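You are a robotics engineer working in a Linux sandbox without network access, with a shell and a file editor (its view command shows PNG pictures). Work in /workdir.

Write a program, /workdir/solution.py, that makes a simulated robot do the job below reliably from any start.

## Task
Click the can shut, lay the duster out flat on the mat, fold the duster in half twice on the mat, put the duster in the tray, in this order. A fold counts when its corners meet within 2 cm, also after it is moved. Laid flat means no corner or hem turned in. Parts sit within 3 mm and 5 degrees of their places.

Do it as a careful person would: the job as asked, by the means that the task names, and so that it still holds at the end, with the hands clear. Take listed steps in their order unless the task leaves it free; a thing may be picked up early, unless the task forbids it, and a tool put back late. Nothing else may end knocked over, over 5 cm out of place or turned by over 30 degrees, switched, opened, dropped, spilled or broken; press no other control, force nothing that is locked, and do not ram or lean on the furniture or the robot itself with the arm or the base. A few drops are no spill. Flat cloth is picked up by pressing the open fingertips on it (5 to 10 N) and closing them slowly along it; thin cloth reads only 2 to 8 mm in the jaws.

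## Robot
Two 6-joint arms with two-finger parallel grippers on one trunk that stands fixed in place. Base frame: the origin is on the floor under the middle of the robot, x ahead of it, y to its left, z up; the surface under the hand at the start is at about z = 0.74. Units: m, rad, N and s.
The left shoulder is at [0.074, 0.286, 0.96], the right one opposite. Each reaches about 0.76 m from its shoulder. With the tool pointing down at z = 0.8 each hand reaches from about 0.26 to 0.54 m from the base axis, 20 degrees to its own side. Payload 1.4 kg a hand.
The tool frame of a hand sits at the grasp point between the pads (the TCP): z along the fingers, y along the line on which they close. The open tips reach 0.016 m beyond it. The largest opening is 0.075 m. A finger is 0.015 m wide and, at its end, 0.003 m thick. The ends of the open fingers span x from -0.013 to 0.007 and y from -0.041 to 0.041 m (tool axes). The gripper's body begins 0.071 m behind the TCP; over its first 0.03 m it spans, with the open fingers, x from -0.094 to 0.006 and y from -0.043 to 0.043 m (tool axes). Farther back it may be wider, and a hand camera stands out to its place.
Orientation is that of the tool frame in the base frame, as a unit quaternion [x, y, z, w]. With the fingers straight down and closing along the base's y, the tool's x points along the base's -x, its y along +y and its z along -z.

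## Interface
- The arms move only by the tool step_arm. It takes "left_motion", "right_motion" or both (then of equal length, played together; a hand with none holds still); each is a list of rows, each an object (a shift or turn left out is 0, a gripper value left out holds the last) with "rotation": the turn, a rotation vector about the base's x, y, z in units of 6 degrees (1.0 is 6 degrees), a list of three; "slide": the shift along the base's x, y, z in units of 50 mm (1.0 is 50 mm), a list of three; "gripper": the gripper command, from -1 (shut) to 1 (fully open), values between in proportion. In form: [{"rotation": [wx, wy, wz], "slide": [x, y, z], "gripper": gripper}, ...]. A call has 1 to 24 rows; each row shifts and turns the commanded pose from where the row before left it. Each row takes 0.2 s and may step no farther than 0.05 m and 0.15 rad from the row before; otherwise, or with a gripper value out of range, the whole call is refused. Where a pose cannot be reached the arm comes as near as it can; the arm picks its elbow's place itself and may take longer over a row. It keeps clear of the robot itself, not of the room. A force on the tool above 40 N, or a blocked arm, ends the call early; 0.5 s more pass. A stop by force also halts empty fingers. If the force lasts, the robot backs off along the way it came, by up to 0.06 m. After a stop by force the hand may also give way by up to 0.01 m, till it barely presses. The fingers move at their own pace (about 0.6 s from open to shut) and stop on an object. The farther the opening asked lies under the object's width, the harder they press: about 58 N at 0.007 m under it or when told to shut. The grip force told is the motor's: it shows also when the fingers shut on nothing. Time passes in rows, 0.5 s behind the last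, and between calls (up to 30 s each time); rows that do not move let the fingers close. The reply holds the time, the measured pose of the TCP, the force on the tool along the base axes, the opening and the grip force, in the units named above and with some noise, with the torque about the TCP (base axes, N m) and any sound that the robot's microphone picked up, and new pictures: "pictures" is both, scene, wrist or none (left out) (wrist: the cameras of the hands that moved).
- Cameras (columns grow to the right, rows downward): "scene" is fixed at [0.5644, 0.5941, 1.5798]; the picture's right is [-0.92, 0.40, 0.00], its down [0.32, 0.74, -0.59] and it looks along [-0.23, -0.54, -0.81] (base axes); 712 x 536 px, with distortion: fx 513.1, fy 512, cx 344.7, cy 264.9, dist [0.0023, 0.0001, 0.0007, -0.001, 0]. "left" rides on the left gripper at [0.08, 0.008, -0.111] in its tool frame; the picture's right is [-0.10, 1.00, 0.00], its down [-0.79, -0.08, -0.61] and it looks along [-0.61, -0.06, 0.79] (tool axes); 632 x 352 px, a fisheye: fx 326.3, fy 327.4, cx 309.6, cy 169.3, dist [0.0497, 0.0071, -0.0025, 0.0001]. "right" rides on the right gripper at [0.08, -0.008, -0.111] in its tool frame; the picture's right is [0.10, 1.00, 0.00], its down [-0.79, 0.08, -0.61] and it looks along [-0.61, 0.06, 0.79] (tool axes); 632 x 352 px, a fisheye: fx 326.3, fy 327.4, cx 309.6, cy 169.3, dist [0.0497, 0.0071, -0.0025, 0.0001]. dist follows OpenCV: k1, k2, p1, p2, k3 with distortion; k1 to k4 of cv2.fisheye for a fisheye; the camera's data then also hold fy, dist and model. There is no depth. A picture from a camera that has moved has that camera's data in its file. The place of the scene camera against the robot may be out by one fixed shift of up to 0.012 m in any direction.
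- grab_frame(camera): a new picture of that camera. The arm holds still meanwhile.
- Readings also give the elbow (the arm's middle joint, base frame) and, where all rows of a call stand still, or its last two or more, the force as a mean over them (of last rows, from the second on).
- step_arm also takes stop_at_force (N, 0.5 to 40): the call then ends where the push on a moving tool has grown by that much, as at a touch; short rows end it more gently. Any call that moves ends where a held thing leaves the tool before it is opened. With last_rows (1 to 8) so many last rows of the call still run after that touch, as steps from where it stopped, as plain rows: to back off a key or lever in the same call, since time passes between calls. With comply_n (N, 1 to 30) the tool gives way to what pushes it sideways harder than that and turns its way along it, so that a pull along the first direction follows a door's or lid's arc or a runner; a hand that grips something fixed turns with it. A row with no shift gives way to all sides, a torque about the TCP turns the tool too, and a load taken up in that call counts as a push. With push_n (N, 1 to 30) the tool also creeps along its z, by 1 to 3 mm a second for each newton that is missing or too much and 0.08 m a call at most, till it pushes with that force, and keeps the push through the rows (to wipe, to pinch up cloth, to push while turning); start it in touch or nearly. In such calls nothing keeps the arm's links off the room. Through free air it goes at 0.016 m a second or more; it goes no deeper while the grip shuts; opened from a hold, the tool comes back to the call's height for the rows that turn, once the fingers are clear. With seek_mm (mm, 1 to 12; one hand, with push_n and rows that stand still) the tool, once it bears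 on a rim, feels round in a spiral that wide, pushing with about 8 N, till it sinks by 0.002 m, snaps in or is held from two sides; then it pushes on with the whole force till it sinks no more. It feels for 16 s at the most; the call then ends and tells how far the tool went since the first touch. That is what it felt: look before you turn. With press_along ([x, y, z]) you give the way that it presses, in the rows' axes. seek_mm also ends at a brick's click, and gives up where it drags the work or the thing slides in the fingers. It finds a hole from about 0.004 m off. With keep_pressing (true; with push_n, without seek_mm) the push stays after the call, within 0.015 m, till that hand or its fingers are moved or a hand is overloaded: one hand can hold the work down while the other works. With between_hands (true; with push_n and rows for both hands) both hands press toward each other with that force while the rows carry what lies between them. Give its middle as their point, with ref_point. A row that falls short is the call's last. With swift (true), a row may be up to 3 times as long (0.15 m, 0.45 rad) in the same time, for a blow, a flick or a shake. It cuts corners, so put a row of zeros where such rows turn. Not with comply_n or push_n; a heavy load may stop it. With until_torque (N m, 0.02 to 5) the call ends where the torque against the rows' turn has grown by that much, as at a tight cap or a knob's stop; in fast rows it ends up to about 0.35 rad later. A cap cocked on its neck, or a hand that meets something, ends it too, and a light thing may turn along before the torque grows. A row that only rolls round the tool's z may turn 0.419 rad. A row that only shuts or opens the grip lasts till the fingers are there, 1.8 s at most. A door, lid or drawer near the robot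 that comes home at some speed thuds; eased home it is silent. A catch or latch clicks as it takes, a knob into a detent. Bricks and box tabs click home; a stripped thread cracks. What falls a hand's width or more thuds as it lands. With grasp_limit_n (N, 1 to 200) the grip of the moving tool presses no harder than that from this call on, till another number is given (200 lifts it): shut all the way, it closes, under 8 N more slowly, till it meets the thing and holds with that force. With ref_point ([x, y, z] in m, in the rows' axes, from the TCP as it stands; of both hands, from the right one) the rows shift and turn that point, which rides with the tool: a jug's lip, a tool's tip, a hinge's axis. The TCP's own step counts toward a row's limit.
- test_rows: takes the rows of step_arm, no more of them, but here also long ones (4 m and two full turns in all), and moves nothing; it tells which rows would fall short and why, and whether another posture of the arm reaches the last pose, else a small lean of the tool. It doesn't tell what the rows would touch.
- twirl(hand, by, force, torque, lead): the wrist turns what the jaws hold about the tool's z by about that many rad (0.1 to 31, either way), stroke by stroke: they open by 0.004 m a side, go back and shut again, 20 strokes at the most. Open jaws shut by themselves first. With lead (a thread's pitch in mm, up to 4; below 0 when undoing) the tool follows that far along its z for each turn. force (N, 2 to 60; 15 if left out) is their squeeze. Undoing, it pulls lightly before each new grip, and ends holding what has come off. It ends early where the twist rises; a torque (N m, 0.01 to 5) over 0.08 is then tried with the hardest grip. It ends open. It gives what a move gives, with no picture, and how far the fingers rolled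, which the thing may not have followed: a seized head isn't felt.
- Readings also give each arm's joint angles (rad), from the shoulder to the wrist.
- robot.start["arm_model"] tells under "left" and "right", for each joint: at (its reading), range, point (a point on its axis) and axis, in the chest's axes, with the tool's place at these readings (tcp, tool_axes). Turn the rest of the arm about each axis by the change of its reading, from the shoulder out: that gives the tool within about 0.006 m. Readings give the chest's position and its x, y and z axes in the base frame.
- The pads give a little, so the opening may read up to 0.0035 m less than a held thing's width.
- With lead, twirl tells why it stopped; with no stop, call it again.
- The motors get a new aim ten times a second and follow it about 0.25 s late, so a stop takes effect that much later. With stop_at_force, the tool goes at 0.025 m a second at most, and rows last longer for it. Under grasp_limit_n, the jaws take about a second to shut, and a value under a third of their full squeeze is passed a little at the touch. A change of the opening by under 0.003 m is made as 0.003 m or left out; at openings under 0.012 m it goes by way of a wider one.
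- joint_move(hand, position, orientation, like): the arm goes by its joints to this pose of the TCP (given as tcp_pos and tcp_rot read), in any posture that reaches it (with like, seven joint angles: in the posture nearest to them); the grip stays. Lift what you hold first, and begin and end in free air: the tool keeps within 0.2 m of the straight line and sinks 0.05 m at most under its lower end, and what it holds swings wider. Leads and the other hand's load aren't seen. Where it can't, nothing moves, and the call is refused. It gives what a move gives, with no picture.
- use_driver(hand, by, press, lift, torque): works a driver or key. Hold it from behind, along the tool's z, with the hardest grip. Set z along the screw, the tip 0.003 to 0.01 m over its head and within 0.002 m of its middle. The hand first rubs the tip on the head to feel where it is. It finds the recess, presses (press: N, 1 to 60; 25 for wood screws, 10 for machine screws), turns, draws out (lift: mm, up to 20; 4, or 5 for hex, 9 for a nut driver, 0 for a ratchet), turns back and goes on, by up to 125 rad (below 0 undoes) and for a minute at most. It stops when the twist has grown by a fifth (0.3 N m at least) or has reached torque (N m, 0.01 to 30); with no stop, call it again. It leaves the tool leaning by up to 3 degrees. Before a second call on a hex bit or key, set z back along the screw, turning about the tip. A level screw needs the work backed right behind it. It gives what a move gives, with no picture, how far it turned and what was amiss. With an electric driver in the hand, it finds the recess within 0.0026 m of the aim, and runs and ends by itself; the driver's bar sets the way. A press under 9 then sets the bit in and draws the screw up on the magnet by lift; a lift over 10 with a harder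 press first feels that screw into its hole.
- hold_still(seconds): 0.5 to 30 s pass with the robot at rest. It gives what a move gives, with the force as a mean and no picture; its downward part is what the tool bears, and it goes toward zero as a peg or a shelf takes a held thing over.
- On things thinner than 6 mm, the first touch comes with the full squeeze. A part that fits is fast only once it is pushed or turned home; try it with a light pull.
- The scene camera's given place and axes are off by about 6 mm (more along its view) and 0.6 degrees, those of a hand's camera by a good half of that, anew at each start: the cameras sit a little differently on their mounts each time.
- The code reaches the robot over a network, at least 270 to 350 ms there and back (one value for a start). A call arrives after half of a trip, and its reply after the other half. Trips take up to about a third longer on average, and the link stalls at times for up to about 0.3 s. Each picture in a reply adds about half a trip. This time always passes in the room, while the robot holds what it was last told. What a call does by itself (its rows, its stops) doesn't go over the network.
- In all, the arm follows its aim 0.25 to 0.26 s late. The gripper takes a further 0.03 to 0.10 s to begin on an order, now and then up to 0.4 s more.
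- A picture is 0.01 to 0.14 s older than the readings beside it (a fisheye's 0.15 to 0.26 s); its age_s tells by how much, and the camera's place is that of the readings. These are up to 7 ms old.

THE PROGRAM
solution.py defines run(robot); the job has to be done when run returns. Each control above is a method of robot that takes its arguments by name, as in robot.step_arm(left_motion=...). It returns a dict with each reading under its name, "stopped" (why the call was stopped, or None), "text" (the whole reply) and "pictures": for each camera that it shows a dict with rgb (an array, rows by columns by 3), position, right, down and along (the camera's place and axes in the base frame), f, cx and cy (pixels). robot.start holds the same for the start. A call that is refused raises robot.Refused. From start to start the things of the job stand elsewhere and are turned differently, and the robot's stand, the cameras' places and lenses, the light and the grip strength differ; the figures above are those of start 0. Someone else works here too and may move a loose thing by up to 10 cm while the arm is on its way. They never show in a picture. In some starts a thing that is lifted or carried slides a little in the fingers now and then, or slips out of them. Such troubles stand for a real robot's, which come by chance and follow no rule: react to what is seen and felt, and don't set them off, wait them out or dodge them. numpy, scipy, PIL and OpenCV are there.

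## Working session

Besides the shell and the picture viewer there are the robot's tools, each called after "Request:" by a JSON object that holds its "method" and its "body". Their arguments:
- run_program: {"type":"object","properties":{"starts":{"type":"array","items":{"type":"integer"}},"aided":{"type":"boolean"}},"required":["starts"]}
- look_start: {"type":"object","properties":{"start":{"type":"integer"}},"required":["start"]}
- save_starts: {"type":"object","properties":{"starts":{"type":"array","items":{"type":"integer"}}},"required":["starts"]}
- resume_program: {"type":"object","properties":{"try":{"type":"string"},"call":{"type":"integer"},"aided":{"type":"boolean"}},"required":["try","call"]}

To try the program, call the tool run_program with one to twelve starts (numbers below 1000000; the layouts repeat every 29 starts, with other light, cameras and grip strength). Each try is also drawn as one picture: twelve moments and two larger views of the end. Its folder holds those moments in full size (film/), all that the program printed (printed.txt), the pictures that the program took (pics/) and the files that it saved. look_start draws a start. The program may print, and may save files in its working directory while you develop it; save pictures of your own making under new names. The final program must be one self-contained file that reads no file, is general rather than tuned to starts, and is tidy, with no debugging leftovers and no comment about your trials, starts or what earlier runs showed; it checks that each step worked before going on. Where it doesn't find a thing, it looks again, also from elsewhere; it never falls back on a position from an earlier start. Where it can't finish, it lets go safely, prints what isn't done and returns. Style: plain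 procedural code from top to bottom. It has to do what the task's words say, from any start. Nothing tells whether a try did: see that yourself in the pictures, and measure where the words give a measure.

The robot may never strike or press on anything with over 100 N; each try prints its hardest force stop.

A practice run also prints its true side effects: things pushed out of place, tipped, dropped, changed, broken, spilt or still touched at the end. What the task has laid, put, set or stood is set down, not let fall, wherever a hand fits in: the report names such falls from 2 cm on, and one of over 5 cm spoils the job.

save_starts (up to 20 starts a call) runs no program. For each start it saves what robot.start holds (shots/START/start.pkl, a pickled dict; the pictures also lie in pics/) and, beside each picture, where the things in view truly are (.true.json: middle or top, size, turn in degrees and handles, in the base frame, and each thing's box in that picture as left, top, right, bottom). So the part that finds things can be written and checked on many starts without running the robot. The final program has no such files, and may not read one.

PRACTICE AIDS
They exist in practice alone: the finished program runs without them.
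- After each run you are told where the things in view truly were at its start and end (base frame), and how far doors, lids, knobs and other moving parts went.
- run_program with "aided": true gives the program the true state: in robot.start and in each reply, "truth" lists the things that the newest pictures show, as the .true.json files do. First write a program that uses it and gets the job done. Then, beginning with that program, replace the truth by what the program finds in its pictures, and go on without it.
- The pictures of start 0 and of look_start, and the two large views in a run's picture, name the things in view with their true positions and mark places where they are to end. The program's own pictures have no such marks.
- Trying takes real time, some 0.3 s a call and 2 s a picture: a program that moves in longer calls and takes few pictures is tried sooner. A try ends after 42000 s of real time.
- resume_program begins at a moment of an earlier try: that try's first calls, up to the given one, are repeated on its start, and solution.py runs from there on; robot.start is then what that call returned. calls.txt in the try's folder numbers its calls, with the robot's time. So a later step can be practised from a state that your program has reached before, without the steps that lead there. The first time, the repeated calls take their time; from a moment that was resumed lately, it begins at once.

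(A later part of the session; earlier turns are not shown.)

Request:
{"method": "run_program", "body": {"starts": [176,177,178,179,180,181,182,183,184,185,186,187], "aided": true}}

```text
start 176: the program ran to its end; ended at 956 s after 451 calls; force stops 0; side effects: none; picture: runs/161_start176/film.png
truly, at the start (base frame, m): wax can middle [0.376, -0.19, 0.759], turned -23.0 degrees; wax can lid middle [0.358, -0.295, 0.746], turned -132.0 degrees; duster middle [0.562, -0.27, 0.761], its own corners [[0.489, -0.238, 0.741], [0.491, -0.329, 0.752], [0.577, -0.222, 0.746], [0.613, -0.17, 0.754]], 20% lying open; mat top [0.46, 0.055, 0.74], turned -90.0 degrees; tray top [0.484, 0.249, 0.744], turned -122.0 degrees; crayon middle [0.371, -0.411, 0.748], turned -20.0 degrees; tray middle [0.484, 0.249, 0.755], turned -122.0 degrees
truly, at the end (base frame, m): wax can middle [0.375, -0.191, 0.759], turned -23.0 degrees; wax can lid middle [0.375, -0.191, 0.777], turned -116.0 degrees; duster middle [0.521, 0.021, 0.755], its own corners [[0.601, -0.002, 0.742], [0.518, 0.021, 0.741], [0.355, -0.004, 0.753], [0.561, -0.024, 0.742]], 28% lying open; mat top [0.46, 0.055, 0.74], turned -90.0 degrees; tray top [0.484, 0.245, 0.744], turned -123.0 degrees; crayon middle [0.371, -0.411, 0.748], turned -20.0 degrees; tray middle [0.484, 0.245, 0.755], turned -123.0 degrees; blue shorts middle [0.475, -0.675, 0.766], its own corners (two of the hem, then the upper outer ends) [[0.503, -0.598, 0.741], [0.511, -0.775, 0.741], [0.47, -0.664, 0.761], [0.5, -0.655, 0.768]], the middle of its top edge [0.515, -0.604, 0.765], 21% lying open

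start 177: the program ran to its end; ended at 840 s after 382 calls; force stops 0; side effects: none; picture: runs/161_start177/film.png
truly, at the start (base frame, m): wax can middle [0.362, -0.187, 0.759], turned 17.0 degrees; wax can lid middle [0.356, -0.28, 0.746], turned -136.0 degrees; duster middle [0.559, -0.236, 0.758], its own corners [[0.5, -0.213, 0.741], [0.478, -0.297, 0.766], [0.6, -0.203, 0.744], [0.575, -0.129, 0.743]], 25% lying open; mat top [0.46, 0.005, 0.74], turned -90.0 degrees; tray top [0.404, 0.27, 0.744], turned -84.0 degrees; crayon middle [0.371, -0.461, 0.748], turned -20.0 degrees; tray middle [0.404, 0.27, 0.755], turned -84.0 degrees
truly, at the end (base frame, m): wax can middle [0.363, -0.216, 0.759], turned 17.0 degrees; wax can lid middle [0.363, -0.216, 0.777], turned -117.0 degrees; duster middle [0.387, 0.072, 0.749], its own corners [[0.333, -0.071, 0.741], [0.382, 0.141, 0.766], [0.34, 0.159, 0.745], [0.299, -0.046, 0.756]], 43% lying open; mat top [0.46, 0.005, 0.74], turned -90.0 degrees; tray top [0.404, 0.262, 0.744], turned -85.0 degrees; crayon middle [0.371, -0.461, 0.748], turned -20.0 degrees; tray middle [0.404, 0.262, 0.755], turned -85.0 degrees

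start 178: the program ran to its end; ended at 865 s after 412 calls; force stops 0; side effects: none; picture: runs/161_start178/film.png
truly, at the start (base frame, m): wax can middle [0.335, -0.138, 0.759], turned -87.0 degrees; wax can lid middle [0.342, -0.252, 0.746], turned -8.0 degrees; duster middle [0.542, -0.19, 0.76], its own corners [[0.501, -0.168, 0.741], [0.453, -0.24, 0.752], [0.593, -0.145, 0.752], [0.567, -0.084, 0.741]], 21% lying open; mat top [0.46, 0.105, 0.74], turned -90.0 degrees; tray top [0.498, 0.383, 0.744], turned -80.0 degrees; crayon middle [0.371, -0.361, 0.748], turned -20.0 degrees; tray middle [0.498, 0.383, 0.755], turned -80.0 degrees
truly, at the end (base frame, m): wax can middle [0.335, -0.138, 0.759], turned -87.0 degrees; wax can lid middle [0.335, -0.138, 0.777], turned 20.0 degrees; duster middle [0.432, 0.122, 0.743], its own corners [[0.303, -0.038, 0.744], [0.573, -0.016, 0.747], [0.569, 0.278, 0.741], [0.285, 0.256, 0.741]], 94% lying open; mat top [0.46, 0.105, 0.74], turned -90.0 degrees; tray top [0.498, 0.39, 0.744], turned -80.0 degrees; crayon middle [0.371, -0.361, 0.748], turned -20.0 degrees; tray middle [0.498, 0.39, 0.755], turned -80.0 degrees; blue shorts middle [0.475, -0.625, 0.766], its own corners (two of the hem, then the upper outer ends) [[0.503, -0.548, 0.741], [0.511, -0.725, 0.741], [0.47, -0.614, 0.761], [0.5, -0.605, 0.768]], the middle of its top edge [0.515, -0.554, 0.765], 21% lying open

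start 179: the program ran to its end; ended at 727 s after 340 calls; force stops 0; side effects: none; picture: runs/161_start179/film.png
truly, at the start (base frame, m): wax can middle [0.385, -0.018, 0.759], turned 49.0 degrees; wax can lid middle [0.328, -0.136, 0.746], turned 102.0 degrees; duster middle [0.566, -0.032, 0.761], its own corners [[0.52, 0.029, 0.741], [0.477, -0.042, 0.762], [0.624, -0.02, 0.742], [0.635, 0.037, 0.754]], 22% lying open; mat top [0.46, 0.205, 0.74], turned -90.0 degrees; tray top [0.529, 0.399, 0.744], turned -69.0 degrees; crayon middle [0.371, -0.261, 0.748], turned -20.0 degrees; tray middle [0.529, 0.399, 0.755], turned -69.0 degrees
truly, at the end (base frame, m): wax can middle [0.385, -0.019, 0.759], turned 50.0 degrees; wax can lid middle [0.385, -0.019, 0.777], turned 116.0 degrees; duster middle [0.522, 0.388, 0.748], its own corners [[0.482, 0.301, 0.759], [0.475, 0.295, 0.746], [0.472, 0.296, 0.745], [0.484, 0.31, 0.766]], 27% lying open; mat top [0.46, 0.205, 0.74], turned -90.0 degrees; tray top [0.527, 0.389, 0.744], turned -70.0 degrees; crayon middle [0.371, -0.261, 0.748], turned -20.0 degrees; blue shorts middle [0.475, -0.525, 0.766], its own corners (two of the hem, then the upper outer ends) [[0.503, -0.448, 0.741], [0.511, -0.625, 0.741], [0.47, -0.514, 0.761], [0.5, -0.505, 0.768]], the middle of its top edge [0.515, -0.454, 0.765], 21% lying open; tray middle [0.527, 0.389, 0.755], turned -70.0 degrees

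start 180: the program ran to its end; ended at 878 s after 419 calls; force stops 0; side effects: none; picture: runs/161_start180/film.png
truly, at the start (base frame, m): wax can middle [0.288, -0.099, 0.759], turned 99.0 degrees; wax can lid middle [0.339, -0.221, 0.746], turned 3.0 degrees; duster middle [0.506, -0.135, 0.758], its own corners [[0.462, -0.106, 0.741], [0.407, -0.159, 0.755], [0.55, -0.11, 0.746], [0.535, -0.039, 0.743]], 23% lying open; mat top [0.41, 0.155, 0.74], turned -90.0 degrees; tray top [0.474, 0.404, 0.744], turned -83.0 degrees; crayon middle [0.321, -0.311, 0.748], turned -20.0 degrees; blue shorts middle [0.425, -0.575, 0.766], its own corners (two of the hem, then the upper outer ends) [[0.453, -0.498, 0.741], [0.461, -0.675, 0.741], [0.42, -0.564, 0.761], [0.45, -0.555, 0.768]], the middle of its top edge [0.465, -0.504, 0.765], 21% lying open
truly, at the end (base frame, m): wax can middle [0.288, -0.099, 0.759], turned 99.0 degrees; wax can lid middle [0.288, -0.099, 0.777], turned 30.0 degrees; duster middle [0.448, 0.201, 0.746], its own corners [[0.329, 0.1, 0.747], [0.316, 0.128, 0.741], [0.448, 0.254, 0.77], [0.429, 0.267, 0.76]], 42% lying open; mat top [0.41, 0.155, 0.74], turned -90.0 degrees; tray top [0.477, 0.407, 0.744], turned -83.0 degrees; crayon middle [0.321, -0.311, 0.748], turned -20.0 degrees; blue shorts middle [0.425, -0.575, 0.766], its own corners (two of the hem, then the upper outer ends) [[0.453, -0.498, 0.741], [0.461, -0.675, 0.741], [0.42, -0.564, 0.761], [0.45, -0.555, 0.768]], the middle of its top edge [0.465, -0.504, 0.765], 21% lying open; tray middle [0.477, 0.407, 0.755], turned -83.0 degrees

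start 181: the program ran to its end; ended at 787 s after 387 calls; force stops 0; side effects: none; picture: runs/161_start181/film.png
truly, at the start (base frame, m): wax can middle [0.273, -0.023, 0.759], turned -54.0 degrees; wax can lid middle [0.28, -0.162, 0.746], turned -143.0 degrees; duster middle [0.476, 0.008, 0.759], its own corners [[0.417, 0.015, 0.741], [0.408, -0.077, 0.75], [0.525, 0.047, 0.741], [0.432, 0.1, 0.742]], 26% lying open; mat top [0.36, 0.205, 0.74], turned -90.0 degrees; tray top [0.446, 0.475, 0.744], turned -106.0 degrees; crayon middle [0.271, -0.261, 0.748], turned -20.0 degrees; tray middle [0.446, 0.475, 0.755], turned -106.0 degrees
truly, at the end (base frame, m): wax can middle [0.273, -0.023, 0.759], turned -54.0 degrees; wax can lid middle [0.273, -0.023, 0.777], turned -120.0 degrees; duster middle [0.316, 0.228, 0.746], its own corners [[0.407, 0.366, 0.764], [0.337, 0.234, 0.741], [0.3, 0.059, 0.741], [0.251, 0.342, 0.747]], 38% lying open; mat top [0.36, 0.205, 0.74], turned -90.0 degrees; tray top [0.44, 0.474, 0.744], turned -106.0 degrees; crayon middle [0.271, -0.261, 0.748], turned -20.0 degrees; blue shorts middle [0.375, -0.525, 0.766], its own corners (two of the hem, then the upper outer ends) [[0.403, -0.448, 0.741], [0.411, -0.625, 0.741], [0.37, -0.514, 0.761], [0.4, -0.505, 0.768]], the middle of its top edge [0.415, -0.454, 0.765], 21% lying open; tray middle [0.44, 0.474, 0.755], turned -106.0 degrees

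start 182: the program ran to its end; ended at 778 s after 325 calls; force stops 0; side effects: none; picture: runs/161_start182/film.png
truly, at the start (base frame, m): wax can middle [0.249, -0.092, 0.759], turned 94.0 degrees; wax can lid middle [0.342, -0.175, 0.746], turned -155.0 degrees; duster middle [0.476, -0.07, 0.758], its own corners [[0.427, -0.064, 0.741], [0.396, -0.137, 0.756], [0.512, -0.035, 0.741], [0.474, 0.039, 0.743]], 24% lying open; mat top [0.41, 0.155, 0.74], turned -90.0 degrees; tray top [0.421, 0.405, 0.744], turned -70.0 degrees; crayon middle [0.322, -0.311, 0.748], turned -20.0 degrees; tray middle [0.421, 0.405, 0.755], turned -70.0 degrees
truly, at the end (base frame, m): wax can middle [0.248, -0.093, 0.759], turned 94.0 degrees; wax can lid middle [0.248, -0.093, 0.777], turned -146.0 degrees; duster middle [0.428, 0.409, 0.749], its own corners [[0.417, 0.32, 0.752], [0.389, 0.308, 0.755], [0.389, 0.31, 0.745], [0.409, 0.324, 0.752]], 27% lying open; mat top [0.41, 0.155, 0.74], turned -90.0 degrees; tray top [0.425, 0.407, 0.744], turned -70.0 degrees; crayon middle [0.322, -0.311, 0.748], turned -20.0 degrees; tray middle [0.425, 0.407, 0.755], turned -70.0 degrees; blue shorts middle [0.425, -0.575, 0.766], its own corners (two of the hem, then the upper outer ends) [[0.453, -0.498, 0.741], [0.461, -0.675, 0.741], [0.421, -0.564, 0.761], [0.45, -0.554, 0.768]], the middle of its top edge [0.466, -0.503, 0.765], 21% lying open

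start 183: the program ran to its end; ended at 595 s after 291 calls; force stops 0; side effects: none; picture: runs/161_start183/film.png
truly, at the start (base frame, m): wax can middle [0.284, -0.077, 0.759], turned -150.0 degrees; wax can lid middle [0.306, -0.19, 0.746], turned 112.0 degrees; duster middle [0.526, -0.128, 0.76], its own corners [[0.459, -0.054, 0.741], [0.436, -0.139, 0.758], [0.61, -0.126, 0.741], [0.548, -0.051, 0.741]], 24% lying open; mat top [0.41, 0.155, 0.74], turned -90.0 degrees; tray top [0.449, 0.41, 0.744], turned -73.0 degrees; crayon middle [0.321, -0.311, 0.748], turned -20.0 degrees; tray middle [0.449, 0.41, 0.755], turned -73.0 degrees
truly, at the end (base frame, m): wax can middle [0.285, -0.076, 0.759], turned -150.0 degrees; wax can lid middle [0.285, -0.076, 0.777], turned 133.0 degrees; duster middle [0.438, 0.395, 0.747], its own corners [[0.39, 0.315, 0.754], [0.39, 0.307, 0.752], [0.391, 0.306, 0.747], [0.385, 0.311, 0.746]], 27% lying open; mat top [0.41, 0.155, 0.74], turned -90.0 degrees; tray top [0.453, 0.402, 0.744], turned -74.0 degrees; crayon middle [0.321, -0.311, 0.748], turned -20.0 degrees; tray middle [0.453, 0.402, 0.755], turned -74.0 degrees; blue shorts middle [0.425, -0.575, 0.766], its own corners (two of the hem, then the upper outer ends) [[0.453, -0.498, 0.741], [0.461, -0.675, 0.741], [0.42, -0.564, 0.761], [0.45, -0.555, 0.768]], the middle of its top edge [0.465, -0.504, 0.765], 21% lying open

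start 184: the program ran to its end; ended at 662 s after 322 calls; force stops 0; side effects: none; picture: runs/161_start184/film.png
truly, at the start (base frame, m): wax can middle [0.336, -0.135, 0.759], turned 102.0 degrees; wax can lid middle [0.3, -0.307, 0.746], turned -125.0 degrees; duster middle [0.487, -0.166, 0.758], its own corners [[0.424, -0.162, 0.741], [0.414, -0.243, 0.75], [0.514, -0.113, 0.742], [0.447, -0.08, 0.741]], 25% lying open; mat top [0.41, 0.055, 0.74], turned -90.0 degrees; tray top [0.367, 0.28, 0.744], turned -93.0 degrees; crayon middle [0.322, -0.411, 0.748], turned -20.0 degrees; tray middle [0.367, 0.28, 0.755], turned -93.0 degrees
truly, at the end (base frame, m): wax can middle [0.34, -0.164, 0.759], turned 103.0 degrees; wax can lid middle [0.34, -0.164, 0.777], turned -93.0 degrees; duster middle [0.366, 0.27, 0.748], its own corners [[0.299, 0.199, 0.753], [0.3, 0.192, 0.75], [0.298, 0.192, 0.745], [0.303, 0.208, 0.768]], 26% lying open; mat top [0.41, 0.055, 0.74], turned -90.0 degrees; tray top [0.37, 0.279, 0.744], turned -93.0 degrees; crayon middle [0.322, -0.411, 0.748], turned -20.0 degrees; tray middle [0.37, 0.279, 0.755], turned -93.0 degrees; blue shorts middle [0.425, -0.675, 0.766], its own corners (two of the hem, then the upper outer ends) [[0.453, -0.598, 0.741], [0.461, -0.775, 0.741], [0.421, -0.664, 0.761], [0.45, -0.654, 0.768]], the middle of its top edge [0.466, -0.603, 0.765], 21% lying open

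start 185: the program ran to its end; ended at 859 s after 378 calls; force stops 0; side effects: none; picture: runs/161_start185/film.png
truly, at the start (base frame, m): wax can middle [0.387, -0.15, 0.759], turned 86.0 degrees; wax can lid middle [0.495, -0.271, 0.746], turned -38.0 degrees; duster middle [0.513, -0.088, 0.757], its own corners [[0.421, -0.098, 0.741], [0.456, -0.155, 0.756], [0.541, -0.003, 0.741], [0.478, -0.008, 0.741]], 22% lying open; mat top [0.46, 0.105, 0.74], turned -90.0 degrees; tray top [0.502, 0.306, 0.744], turned -107.0 degrees; crayon middle [0.371, -0.361, 0.748], turned -20.0 degrees; tray middle [0.502, 0.306, 0.755], turned -107.0 degrees
truly, at the end (base frame, m): wax can middle [0.387, -0.15, 0.759], turned 86.0 degrees; wax can lid middle [0.387, -0.15, 0.777], turned -15.0 degrees; duster middle [0.402, 0.079, 0.744], its own corners [[0.295, 0.255, 0.741], [0.298, -0.008, 0.741], [0.497, -0.09, 0.755], [0.573, 0.169, 0.744]], 85% lying open; mat top [0.46, 0.105, 0.74], turned -90.0 degrees; tray top [0.505, 0.307, 0.744], turned -106.0 degrees; crayon middle [0.371, -0.361, 0.748], turned -20.0 degrees; tray middle [0.505, 0.307, 0.755], turned -106.0 degrees; blue shorts middle [0.475, -0.625, 0.766], its own corners (two of the hem, then the upper outer ends) [[0.503, -0.548, 0.741], [0.511, -0.725, 0.741], [0.47, -0.614, 0.761], [0.5, -0.605, 0.768]], the middle of its top edge [0.515, -0.554, 0.765], 21% lying open

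start 186: the program ran to its end; ended at 745 s after 343 calls; force stops 0; side effects: none; picture: runs/161_start186/film.png
truly, at the start (base frame, m): wax can middle [0.394, -0.357, 0.759], turned -124.0 degrees; wax can lid middle [0.324, -0.249, 0.746], turned -170.0 degrees; duster middle [0.512, -0.221, 0.758], its own corners [[0.452, -0.207, 0.741], [0.44, -0.294, 0.755], [0.557, -0.185, 0.743], [0.491, -0.111, 0.744]], 25% lying open; mat top [0.46, 0.005, 0.74], turned -90.0 degrees; tray top [0.453, 0.266, 0.744], turned -116.0 degrees; crayon middle [0.371, -0.461, 0.748], turned -20.0 degrees; blue shorts middle [0.475, -0.725, 0.766], its own corners (two of the hem, then the upper outer ends) [[0.503, -0.648, 0.741], [0.511, -0.825, 0.741], [0.47, -0.714, 0.761], [0.5, -0.705, 0.768]], the middle of its top edge [0.515, -0.654, 0.765], 21% lying open; tray middle [0.453, 0.266, 0.755], turned -116.0 degrees
truly, at the end (base frame, m): wax can middle [0.393, -0.359, 0.759], turned -125.0 degrees; wax can lid middle [0.393, -0.359, 0.777], turned 178.0 degrees; duster middle [0.419, 0.035, 0.744], its own corners [[0.362, -0.037, 0.75], [0.343, -0.041, 0.748], [0.348, -0.042, 0.745], [0.361, -0.031, 0.751]], 28% lying open; mat top [0.46, 0.005, 0.74], turned -90.0 degrees; tray top [0.455, 0.264, 0.744], turned -117.0 degrees; crayon middle [0.371, -0.461, 0.748], turned -20.0 degrees; tray middle [0.455, 0.264, 0.755], turned -117.0 degrees

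start 187: the program ran to its end; ended at 990 s after 459 calls; force stops 0; side effects: none; picture: runs/161_start187/film.png
truly, at the start (base frame, m): wax can middle [0.354, -0.148, 0.759], turned -106.0 degrees; wax can lid middle [0.325, -0.293, 0.746], turned -52.0 degrees; duster middle [0.471, -0.238, 0.759], its own corners [[0.422, -0.215, 0.741], [0.381, -0.291, 0.749], [0.518, -0.222, 0.741], [0.518, -0.137, 0.743]], 24% lying open; mat top [0.41, 0.055, 0.74], turned -90.0 degrees; tray top [0.463, 0.308, 0.744], turned -73.0 degrees; crayon middle [0.321, -0.411, 0.748], turned -20.0 degrees; tray middle [0.463, 0.308, 0.755], turned -73.0 degrees
truly, at the end (base frame, m): wax can middle [0.356, -0.164, 0.759], turned -106.0 degrees; wax can lid middle [0.356, -0.164, 0.777], turned -43.0 degrees; duster middle [0.397, 0.066, 0.743], its own corners [[0.254, 0.204, 0.741], [0.526, 0.2, 0.758], [0.547, -0.063, 0.741], [0.261, -0.086, 0.744]], 87% lying open; mat top [0.41, 0.055, 0.74], turned -90.0 degrees; tray top [0.464, 0.3, 0.744], turned -75.0 degrees; crayon middle [0.321, -0.411, 0.748], turned -20.0 degrees; tray middle [0.464, 0.3, 0.755], turned -75.0 degrees; blue shorts middle [0.425, -0.675, 0.766], its own corners (two of the hem, then the upper outer ends) [[0.453, -0.598, 0.741], [0.461, -0.775, 0.741], [0.42, -0.664, 0.761], [0.45, -0.655, 0.768]], the middle of its top edge [0.465, -0.604, 0.765], 21% lying open
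```

```bash
cd /workdir/dev && python3 rel.py 161
```

```text
--- 176 {'high': 0.05}|
  flat t=347|mr-2/-1:-3|ml0/1:-3|mat R -2,10,8 L -4,2,6|L -1,-3,12 g0|R -18,15,6 g26|
  flat False t=899|home 246/246|Not done: lay t
--- 177 {'high': 0.075}|
  flat t=684|mr0/10:14|mr1/3:11|ml5/-3:6|mat R -62,23,13 L -6,13,0|L -54,33,11 g4|R -35,21,11 g38|home 230/230|Not done: fold 
--- 178 {'high': 0.05}|
  flat t=346|mr-2/-8:-6|ml-1/1:-2|mat R -3,1,1 L -5,0,3|L -2,-1,8 g12|R -3,0,1 g1|Fover -18|FMISS o 0.0|FMISS o 0.0|FMISS o 0.0|
  flat False t=836|home 412/412|Not done: lay t
--- 179 {'high': 0.075}|
  flat t=400|mr-1/-9:-5|ml-1/3:-1|mat R -2,5,1 L -5,4,1|L -51,19,19 g3|R -3,4,0 g9|Fover -7|Fo 2.6|free 38/49 (-3,2,0 -4,4,9 27,26,31)|sq[153,159]|twice 38/49 (-3,2,0 -4,4,9 27,26,31) g40 e531|twice 12/22 (-3,2,0 -3,3,9 1,12,19) g19 e19|sq[153,158]|o4.1|scoop 13/23|rim 17/28|sq[160,149]|trayl 17/27 (3,-1,1 11,3,14 13,12,21) g20|
  flat False t=700|home 18/27|Not done: lay t
--- 180 {'high': 0.05}|
  flat t=720|mr4/-16:-6|mr8/-15:-5|ml-1/6:-4|mat R 26,-19,6 L -8,-19,1|L -2,-30,-35 g5|R 25,-18,6 g31 e62|home 194/195|Not done: fold 
--- 181 {'high': 0.075}|
  flat t=329|mr-0/-5:1|ml1/-10:-8|mat R -22,13,0 L -3,12,1|L 1,7,27 g40 e488|R -15,12,0 g18|
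  flat False t=762|home 324/325|Not done: lay t
--- 182 {'high': 0.05}|
  flat t=366|mr-2/-1:-3|ml2/3:2|mat R -16,6,10 L -9,4,2|L -7,5,5 g1 e25|R -23,1,23 g15|Fover 0|Fo 2.5|free 30/32 (-30,-5,12 -17,-3,11 -11,4,14)|sq[154,157]|twice 30/32 (-30,-5,12 -17,-3,11 -11,4,14) g25 e2|twice 28/29 (-28,-7,7 -11,-6,7 -8,-2,9) g21|sq[154,153]|o3.4|scoop 26/28|rim 22/25|sq[169,153]|trayl 29/30 (1,-2,10 29,6,7 22,11,7) g23|
  flat False t=735|home 30/30|Not done: lay t
--- 183 {'high': 0.075}|
  flat t=338|mr-1/-3:2|ml-0/-6:-4|mat R -6,-2,1 L -5,-5,1|L -4,-3,7 g5 e1|R 3,-6,1 g5|Fover -8|Fo 2.6|free 10/11 (3,-6,0 -7,-6,5 -3,-7,8)|sq[153,159]|twice 10/11 (3,-6,0 -7,-6,5 -3,-7,8) g3|sq[153,160]|o4.8|scoop 7/10|rim 7/7|sq[151,151]|trayl 9/11 (6,-5,1 5,-3,6 5,4,8) g11|home 9/11|The job is done
--- 184 {'high': 0.05}|
  flat t=397|mr-1/1:4|ml3/-1:7|mat R -31,2,4 L -6,6,3|L -4,-4,9 g1 e1|R -33,1,4 g2|Fover -12|Fo 2.2|free 37/42 (-32,-1,3 -37,3,4 -34,13,21)|sq[160,148]|twice 37/42 (-32,-1,3 -37,3,4 -34,13,21) g15|sq[160,148]|o3.7|scoop 37/40|rim 15/21|sq[154,148]|trayl 16/28 (1,0,5 -1,7,8 -1,16,23) g17|home 16/28|The job is done
--- 185 {'high': 0.075}|
  flat False t=820|home 400/400|Not done: lay t
--- 186 {'high': 0.05}|
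  flat t=495|mr-5/-5:-1|ml-2/3:1|mat R -4,-2,2 L -7,-2,1|L 2,-3,12 g5|R -5,2,1 g3|Fover -5|FMISS o 0.0|Fo 2.0|free 22/23 (-5,1,2 15,6,8 15,12,8)|sq[161,157]|twice 22/23 (-5,1,2 15,6,8 15,12,8) g25|twice 20/20 (-5,1,3 14,5,5 13,11,6) g24|home 20/20|Not done: fold 
--- 187 {'high': 0.075}|
  flat t=387|mr-0/-1:-3|ml-6/-4:-10|mat R -2,5,7 L 2,-7,19|L 8,-22,-2 g9|R -7,6,6 g9|Fover -18|FMISS o 0.0|FMISS o 0.0|FMISS o 0.0|
  flat False t=962|home 396/396|Not done: lay t
```

```bash
cd /workdir/dev && python3 rel.py 159; diff v159/cloth.py cloth.py; diff v159/fold.py fold.py | head -120
```

```text
--- 164 {'high': 0.05}|
  flat t=412|mr1/-1:6|ml5/-6:3|mat R -3,1,0 L -6,-1,7|L -3,0,8 g5|R -3,1,1 g2|Fo 2.2|sq[153,156]|twice 12/20 (-3,-1,2 -3,-12,7 -1,-5,20) g12|sq[152,156]|o3.2|scoop 12/20|rim 6/21|sq[149,153]|trayl 7/18 (0,-1,2 6,-4,9 4,3,18) g16|home 7/17|The job is done
--- 165 {'high': 0.075}|
  flat t=396|mr-2/0:2|ml4/-4:-7|mat R -19,9,4 L -5,7,3|L -5,5,3 g1|R -12,5,5 g18|FMISS o 0.0|FMISS o 0.0|Fo 8.8|sq[181,231]|
  flat False t=806|home 344/344|Not done: lay t
--- 166 {'high': 0.05}|
  flat t=287|mr0/-2:-3|ml2/1:3|mat R -8,4,-1 L -6,2,2|L -5,5,5 g2|R -7,4,-2 g5|FMISS o 0.0|FMISS o 0.0|Fo 2.5|sq[158,142]|twice 42/42 (-7,3,-1 -9,32,22 -5,42,7) g18|sq[158,142]|o3.8|scoop 42/42|rim 55/58|sq[153,162]|trayl 74/75 (-4,2,2 8,-23,8 -16,48,14) g6 e42|home 74/74|The job is done
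--- 167 {'high': 0.075}|
  flat t=607|mr-4/-7:-15|ml1/-0:3|mat R 0,5,2 L -9,0,3|L -5,4,16 g2|R 3,7,3 g15|Fo 3.6|sq[155,164]|twice 21/30 (-2,2,0 -13,-17,4 -4,-3,29) g23 e29|twice 22/22 (-3,1,0 -11,-20,2 -9,-10,18) g16 e4|sq[155,163]|o3.6|scoop 20/20|rim 14/22|sq[156,154]|trayl 17/21 (0,0,1 4,-17,7 1,-11,19) g15|home 17/21|The job is done
--- 168 {'high': 0.05}|
  flat t=718|mr-1/-3:-2|ml2/-5:1|mat R -14,1,-4 L -10,10,7|L -6,5,4 g3|R -4,1,-1 g2|Fo 1.6|sq[157,248]|home 214/214|Not done: fold 
--- 169 {'high': 0.075}|
  flat t=487|mr5/-9:-1|ml1/2:4|mat R -3,1,1 L -8,-3,1|L -9,-1,4 g4|R -2,1,2 g4|FMISS o 0.0|FMISS o 0.0|FMISS o 0.0|
  flat False t=923|home 370/370|Not done: lay t
--- 170 {'high': 0.05}|
  flat t=368|mr-2/-3:-1|ml1/-4:-3|mat R 0,12,15 L 0,1,3|L -1,1,8 g1 e14|R 2,7,14 g4|Fo 3.0|sq[156,152]|twice 15/25 (0,4,9 0,-10,11 12,-1,23) g14|sq[156,152]|o4.4|scoop 13/23|rim 23/23|sq[153,156]|trayl 13/23 (3,5,10 8,-6,9 13,3,19) g17|home 13/22|The job is done
--- 171 {'high': 0.075}|
  flat t=318|mr-3/1:-4|ml3/-3:-7|mat R -14,10,4 L -8,7,-3|L -6,5,-1 g0|R -9,6,4 g13|Fo 3.1|sq[155,153]|twice 19/19 (-7,5,2 -1,-14,2 -2,3,5) g22|twice 19/19 (-8,4,2 -1,-14,2 -6,2,4) g21 e12|sq[157,154]|o4.0|scoop 18/18|rim 31/34|sq[169,154]|trayl 30/30 (-1,3,4 29,-4,6 16,5,5) g29|
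  flat False t=1012|home 343/344|Not done: lay t
--- 172 {'high': 0.05}|
  flat t=495|mr-2/-4:-4|ml0/2:3|mat R -3,3,1 L -21,19,1|L -9,14,11 g1|R -1,3,1 g4|Fo 2.8|sq[152,165]|twice 39/39 (-1,2,1 5,-37,4 16,-29,17) g7|sq[152,165]|o3.8|scoop 38/38|rim 42/46|sq[164,159]|trayl 43/46 (1,0,2 26,-35,5 33,-27,19) g40|home 43/46|Not done: fold 
--- 173 {'high': 0.075}|
  flat t=427|mr-1/6:2|ml0/-4:-9|mat R -11,-3,5 L -5,-6,3|L -4,-2,4 g9|R -9,-2,5 g1|Fo 1.9|sq[170,215]|
  flat False t=822|home 379/379|Not done: lay t
--- 174 {'high': 0.05}|
  flat False t=746|home 392/392|Not done: lay t
--- 175 {'high': 0.075}|
  flat t=452|mr7/-1:10|ml2/-0:3|mat R -21,-3,1 L -4,-3,0|L -5,-1,0 g1|R -5,-1,1 g4|Fo 2.2|sq[152,154]|twice 9/14 (-6,-1,0 -2,-4,13 3,0,11) g13|sq[152,154]|o3.2|scoop 11/15|rim 10/15|sq[152,150]|trayl 9/15 (1,0,2 5,-2,14 9,4,11) g22|
  flat False t=703|home 10/15|Not done: lay t
98,100c98,104
<     """Poses for both hands, level and turned toward each other."""
<     return {hand: reaching(hand, above(middle + side * span / 2 * direction(face + 90), level), tool(face - side * toe))
<             for hand, side in SIDE.items()}
---
>     """Poses for both hands, level and turned toward each other as far as their wrists allow."""
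>     poses = {}
>     for hand, side in SIDE.items():
>         p = above(middle + side * span / 2 * direction(face + 90), level)
>         outward = heading(p - shoulder(hand))
>         poses[hand] = reaching(hand, p, tool(np.clip(face - side * toe, outward - 100, outward + 100)))
>     return poses
5a6
> STRIP, OVERHANG = 0.286, 0.019
67,68c68,69
< def lay_strip(start, span, level):
<     """Let the doubled duster hang from both hands and draw it flat away from the robot, the left hand ending at this height."""
---
> def lay_strip(start, span, step):
>     """Let the doubled duster hang from both hands and draw it flat away from the robot, the left hand ending a step higher."""
70,72c71,73
<     sweep(start, 0, span, [(-0.045, 0.165), (0.015, 0.115), (0.09, 0.05), (0.125, level + 0.008)], 90)
<     goals = side_by_side(start + [0.13, 0], 0, span - level / 4, 0.008, 90)
<     goals["left"] = above(goals["left"][0], level), goals["left"][1]
---
>     sweep(start, 0, span, [(-0.045, 0.165), (0.015, 0.115), (0.09, 0.05), (0.125, step + 0.016)], 90)
>     goals = {hand: (p + (step * (hand == "left") + 0.014 * length(R[:2, 2])) * UP, R)
>              for hand, (p, R) in side_by_side(start + [0.13, 0], 0, span - step / 4, 0.008, 90).items()}
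84c85
<     on_rim = S["tray"][0] + [-0.078, 0.028 - TRAY_SIDE / 2 - span / 2]
---
>     on_rim = S["tray"][0] + [-0.078, OVERHANG - TRAY_INSIDE / 2 - STRIP / 2]
86c87
<     if not lay_strip(np.array([on_rim[0], S["mat"][1]]), span, 0.008):
---
>     if not lay_strip(np.array([on_rim[0], S["mat"][1]]), span, 0.0):
90c91
<     if not lay_strip(on_rim, span, TRAY_HEIGHT):
---
>     if not lay_strip(on_rim, span, TRAY_HEIGHT - 0.004):
98c99
<     gaps = [check_corner(hand, on_rim + [0.005, SIDE[hand] * span / 2], -45 * SIDE[hand], level)[1]
---
>     gaps = [check_corner(hand, on_rim + [0.012, SIDE[hand] * STRIP / 2], -45 * SIDE[hand], level)[1]
101c102
<     return on_rim + [0.075, 0] if max(gaps) < S["meet"] else None
---
>     return on_rim + [0.084, 0] if max(gaps) < S["meet"] else None
117a119,135
> def draw_back(spot, by):
>     """Press on the duster with the right hand and slide it so far to the right."""
>     hand = "right"
>     if stand({hand: posed(hand, above(spot, 0.003), 90)}, 0.03) and press([hand], 0.03, 9, **PRESS):
>         goal = pose(hand)[0] - [0, by, 0]
>         for _ in range(3):
>             shift([hand], (goal - pose(hand)[0]) * [1, 1, 0], 0.005, rest=1, **PRESS)
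>     move({hand: (np.r_[pose(hand)[0][:2], aim(hand)[0][2]], aim(hand)[1])}, 0.02)
>     shift([hand], 0.06 * UP, 0.02)
>     park([hand])
> 
> 
> def leaning(hand, tip, yaw, way, lean):
>     """A pose with the fingers slanting along a hem, and leaning back from the way across it by as much of lean as the arm can."""
>     return easiest(hand, tip, (tilted(tool(yaw, V.get("pitch", 25)), way, share * lean) for share in np.arange(1, 0, -0.08)))
> 
> 
119,124c137,143
<     """Lean over the tray, pass one finger under the hem that stands over its rim and shut on both layers."""
<     p, R = easiest(hand, above(spot, TRAY_HEIGHT + 0.002), (tilted(tool(heading(way) + 90), way, lean) for lean in (50, 47, 44, 41)))
<     back = np.r_[-0.022 * way, 0]
<     travel({hand: (p + back + 0.025 * UP, R)}, 0.1, {hand: 0.048})
<     move({hand: (p + back + 0.003 * UP, R)}, 0.01, rest=1)
<     settle({hand: (p + back, R)}, 0.003)
---
>     """Lean over the tray, pass one finger under the hem that stands over its rim, raise it and shut on both layers."""
>     p, R = leaning(hand, above(spot, TRAY_HEIGHT + 0.003), heading(way) + 90, way, 58)
>     width, back = 0.044, np.r_[-0.026 * way, 0]
>     under = above(spot, 0.011) - width / 2 * R[:, 1]
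>     travel({hand: (under + back + 0.025 * UP, R)}, 0.1, {hand: width})
>     move({hand: (under + back + 0.004 * UP, R)}, 0.01, rest=1)
>     settle({hand: (under + back, R)}, 0.003)
126d144
<     settle({hand: (p, R)})
128,129c146,150
<     if shut([hand], 4) and opening(hand) > 0.0015:
<         print(" faces o %.1f" % (opening(hand) * 1000)) #dbg
---
>     goal = aim(hand)[0] + p - pose(hand)[0], aim(hand)[1]
>     play({hand: line(hand, aim(hand), goal, rows=4) + [None]}, {hand: [width, 0.036, 0.026, 0.016]})
>     settle({hand: (p, R)})
>     if shut([hand], 2) and opening(hand) > 0.0015:
>         print(" faces o %.1f" % (opening(hand) * 1000)); film(hand, "shut") #dbg
132c153
<     release([hand], 0.048)
---
>     release([hand], width)
138,143c159,170
<     hand = "left"
<     b, a = find_end(middle - [0, 0.142], 90, 0.004)
<     for bite in (0.015, 0.018, 0.021):
<         d, c = find_end(middle + [0, 0.142], -90, 0.027)
<         inward = direction(heading(c - d) - 90)
<         if take_faces(hand, d + 0.045 * unit(c - d) + bite * inward, inward):
---
>     hand, right, left = "left", middle - [0, STRIP / 2], middle + [0, STRIP / 2]
>     b, a = find_end(right, 90, 0.004)
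>     print(" faces over %.0f" % ((a[1] - right[1]) * 1000)) #dbg
>     if a[1] - right[1] > 0.005:
>         park([hand])
>         draw_back(a + [0.05, 0.04], a[1] - right[1])
>         pairs("drawn") #dbg
>         b, a = find_end(right, 90, 0.004)
>     for bite in (0.016, 0.018, 0.02):
>         d, c = find_end(left, -90, 0.027)
>         d = a + STRIP * unit(d - a)
>         if take_faces(hand, d + [V.get("along", 0.035), -bite], direction(-90)):
148,151c175,177
<     far, upright = (d + a - 2 * start) @ way + 0.005, tool(2 * heading(way) + 180 - heading(c - d))
<     path = [aim(hand)]
<     for ahead, level, lean in ((0.01, 0.055, 40), (0.05, 0.075, 25), (0.11, 0.075, 10), (far - 0.06, 0.055, -8), (far - 0.015, 0.025, -8)):
<         path += line(hand, path[-1], reaching(hand, above(start + ahead * way, level), tilted(upright, way, lean)), 0.018)
---
>     far, path = (d + a - 2 * start) @ way + 0.002, [aim(hand)]
>     for ahead, level, lean in ((0.01, 0.055, 40), (0.05, 0.075, 20), (0.11, 0.075, 0), (far - 0.06, 0.055, -30), (far - 0.015, 0.025, -38)):
>         path += line(hand, path[-1], leaning(hand, above(start + ahead * way, level), 2 * heading(way) + 180, way, lean), 0.018)
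153c179
<     settle({hand: (above(start + far * way, 0.012), aim(hand)[1])}, 0.002, 2)
---
>     settle({hand: (above(start + far * way, 0.014), aim(hand)[1])}, 0.002, 2)
156,158c182,186
<     grip([hand], [0.02, 0.03, 0.03, 0.03])
<     shift([hand], np.r_[0.02 * way, 0.0], 0.01)
```

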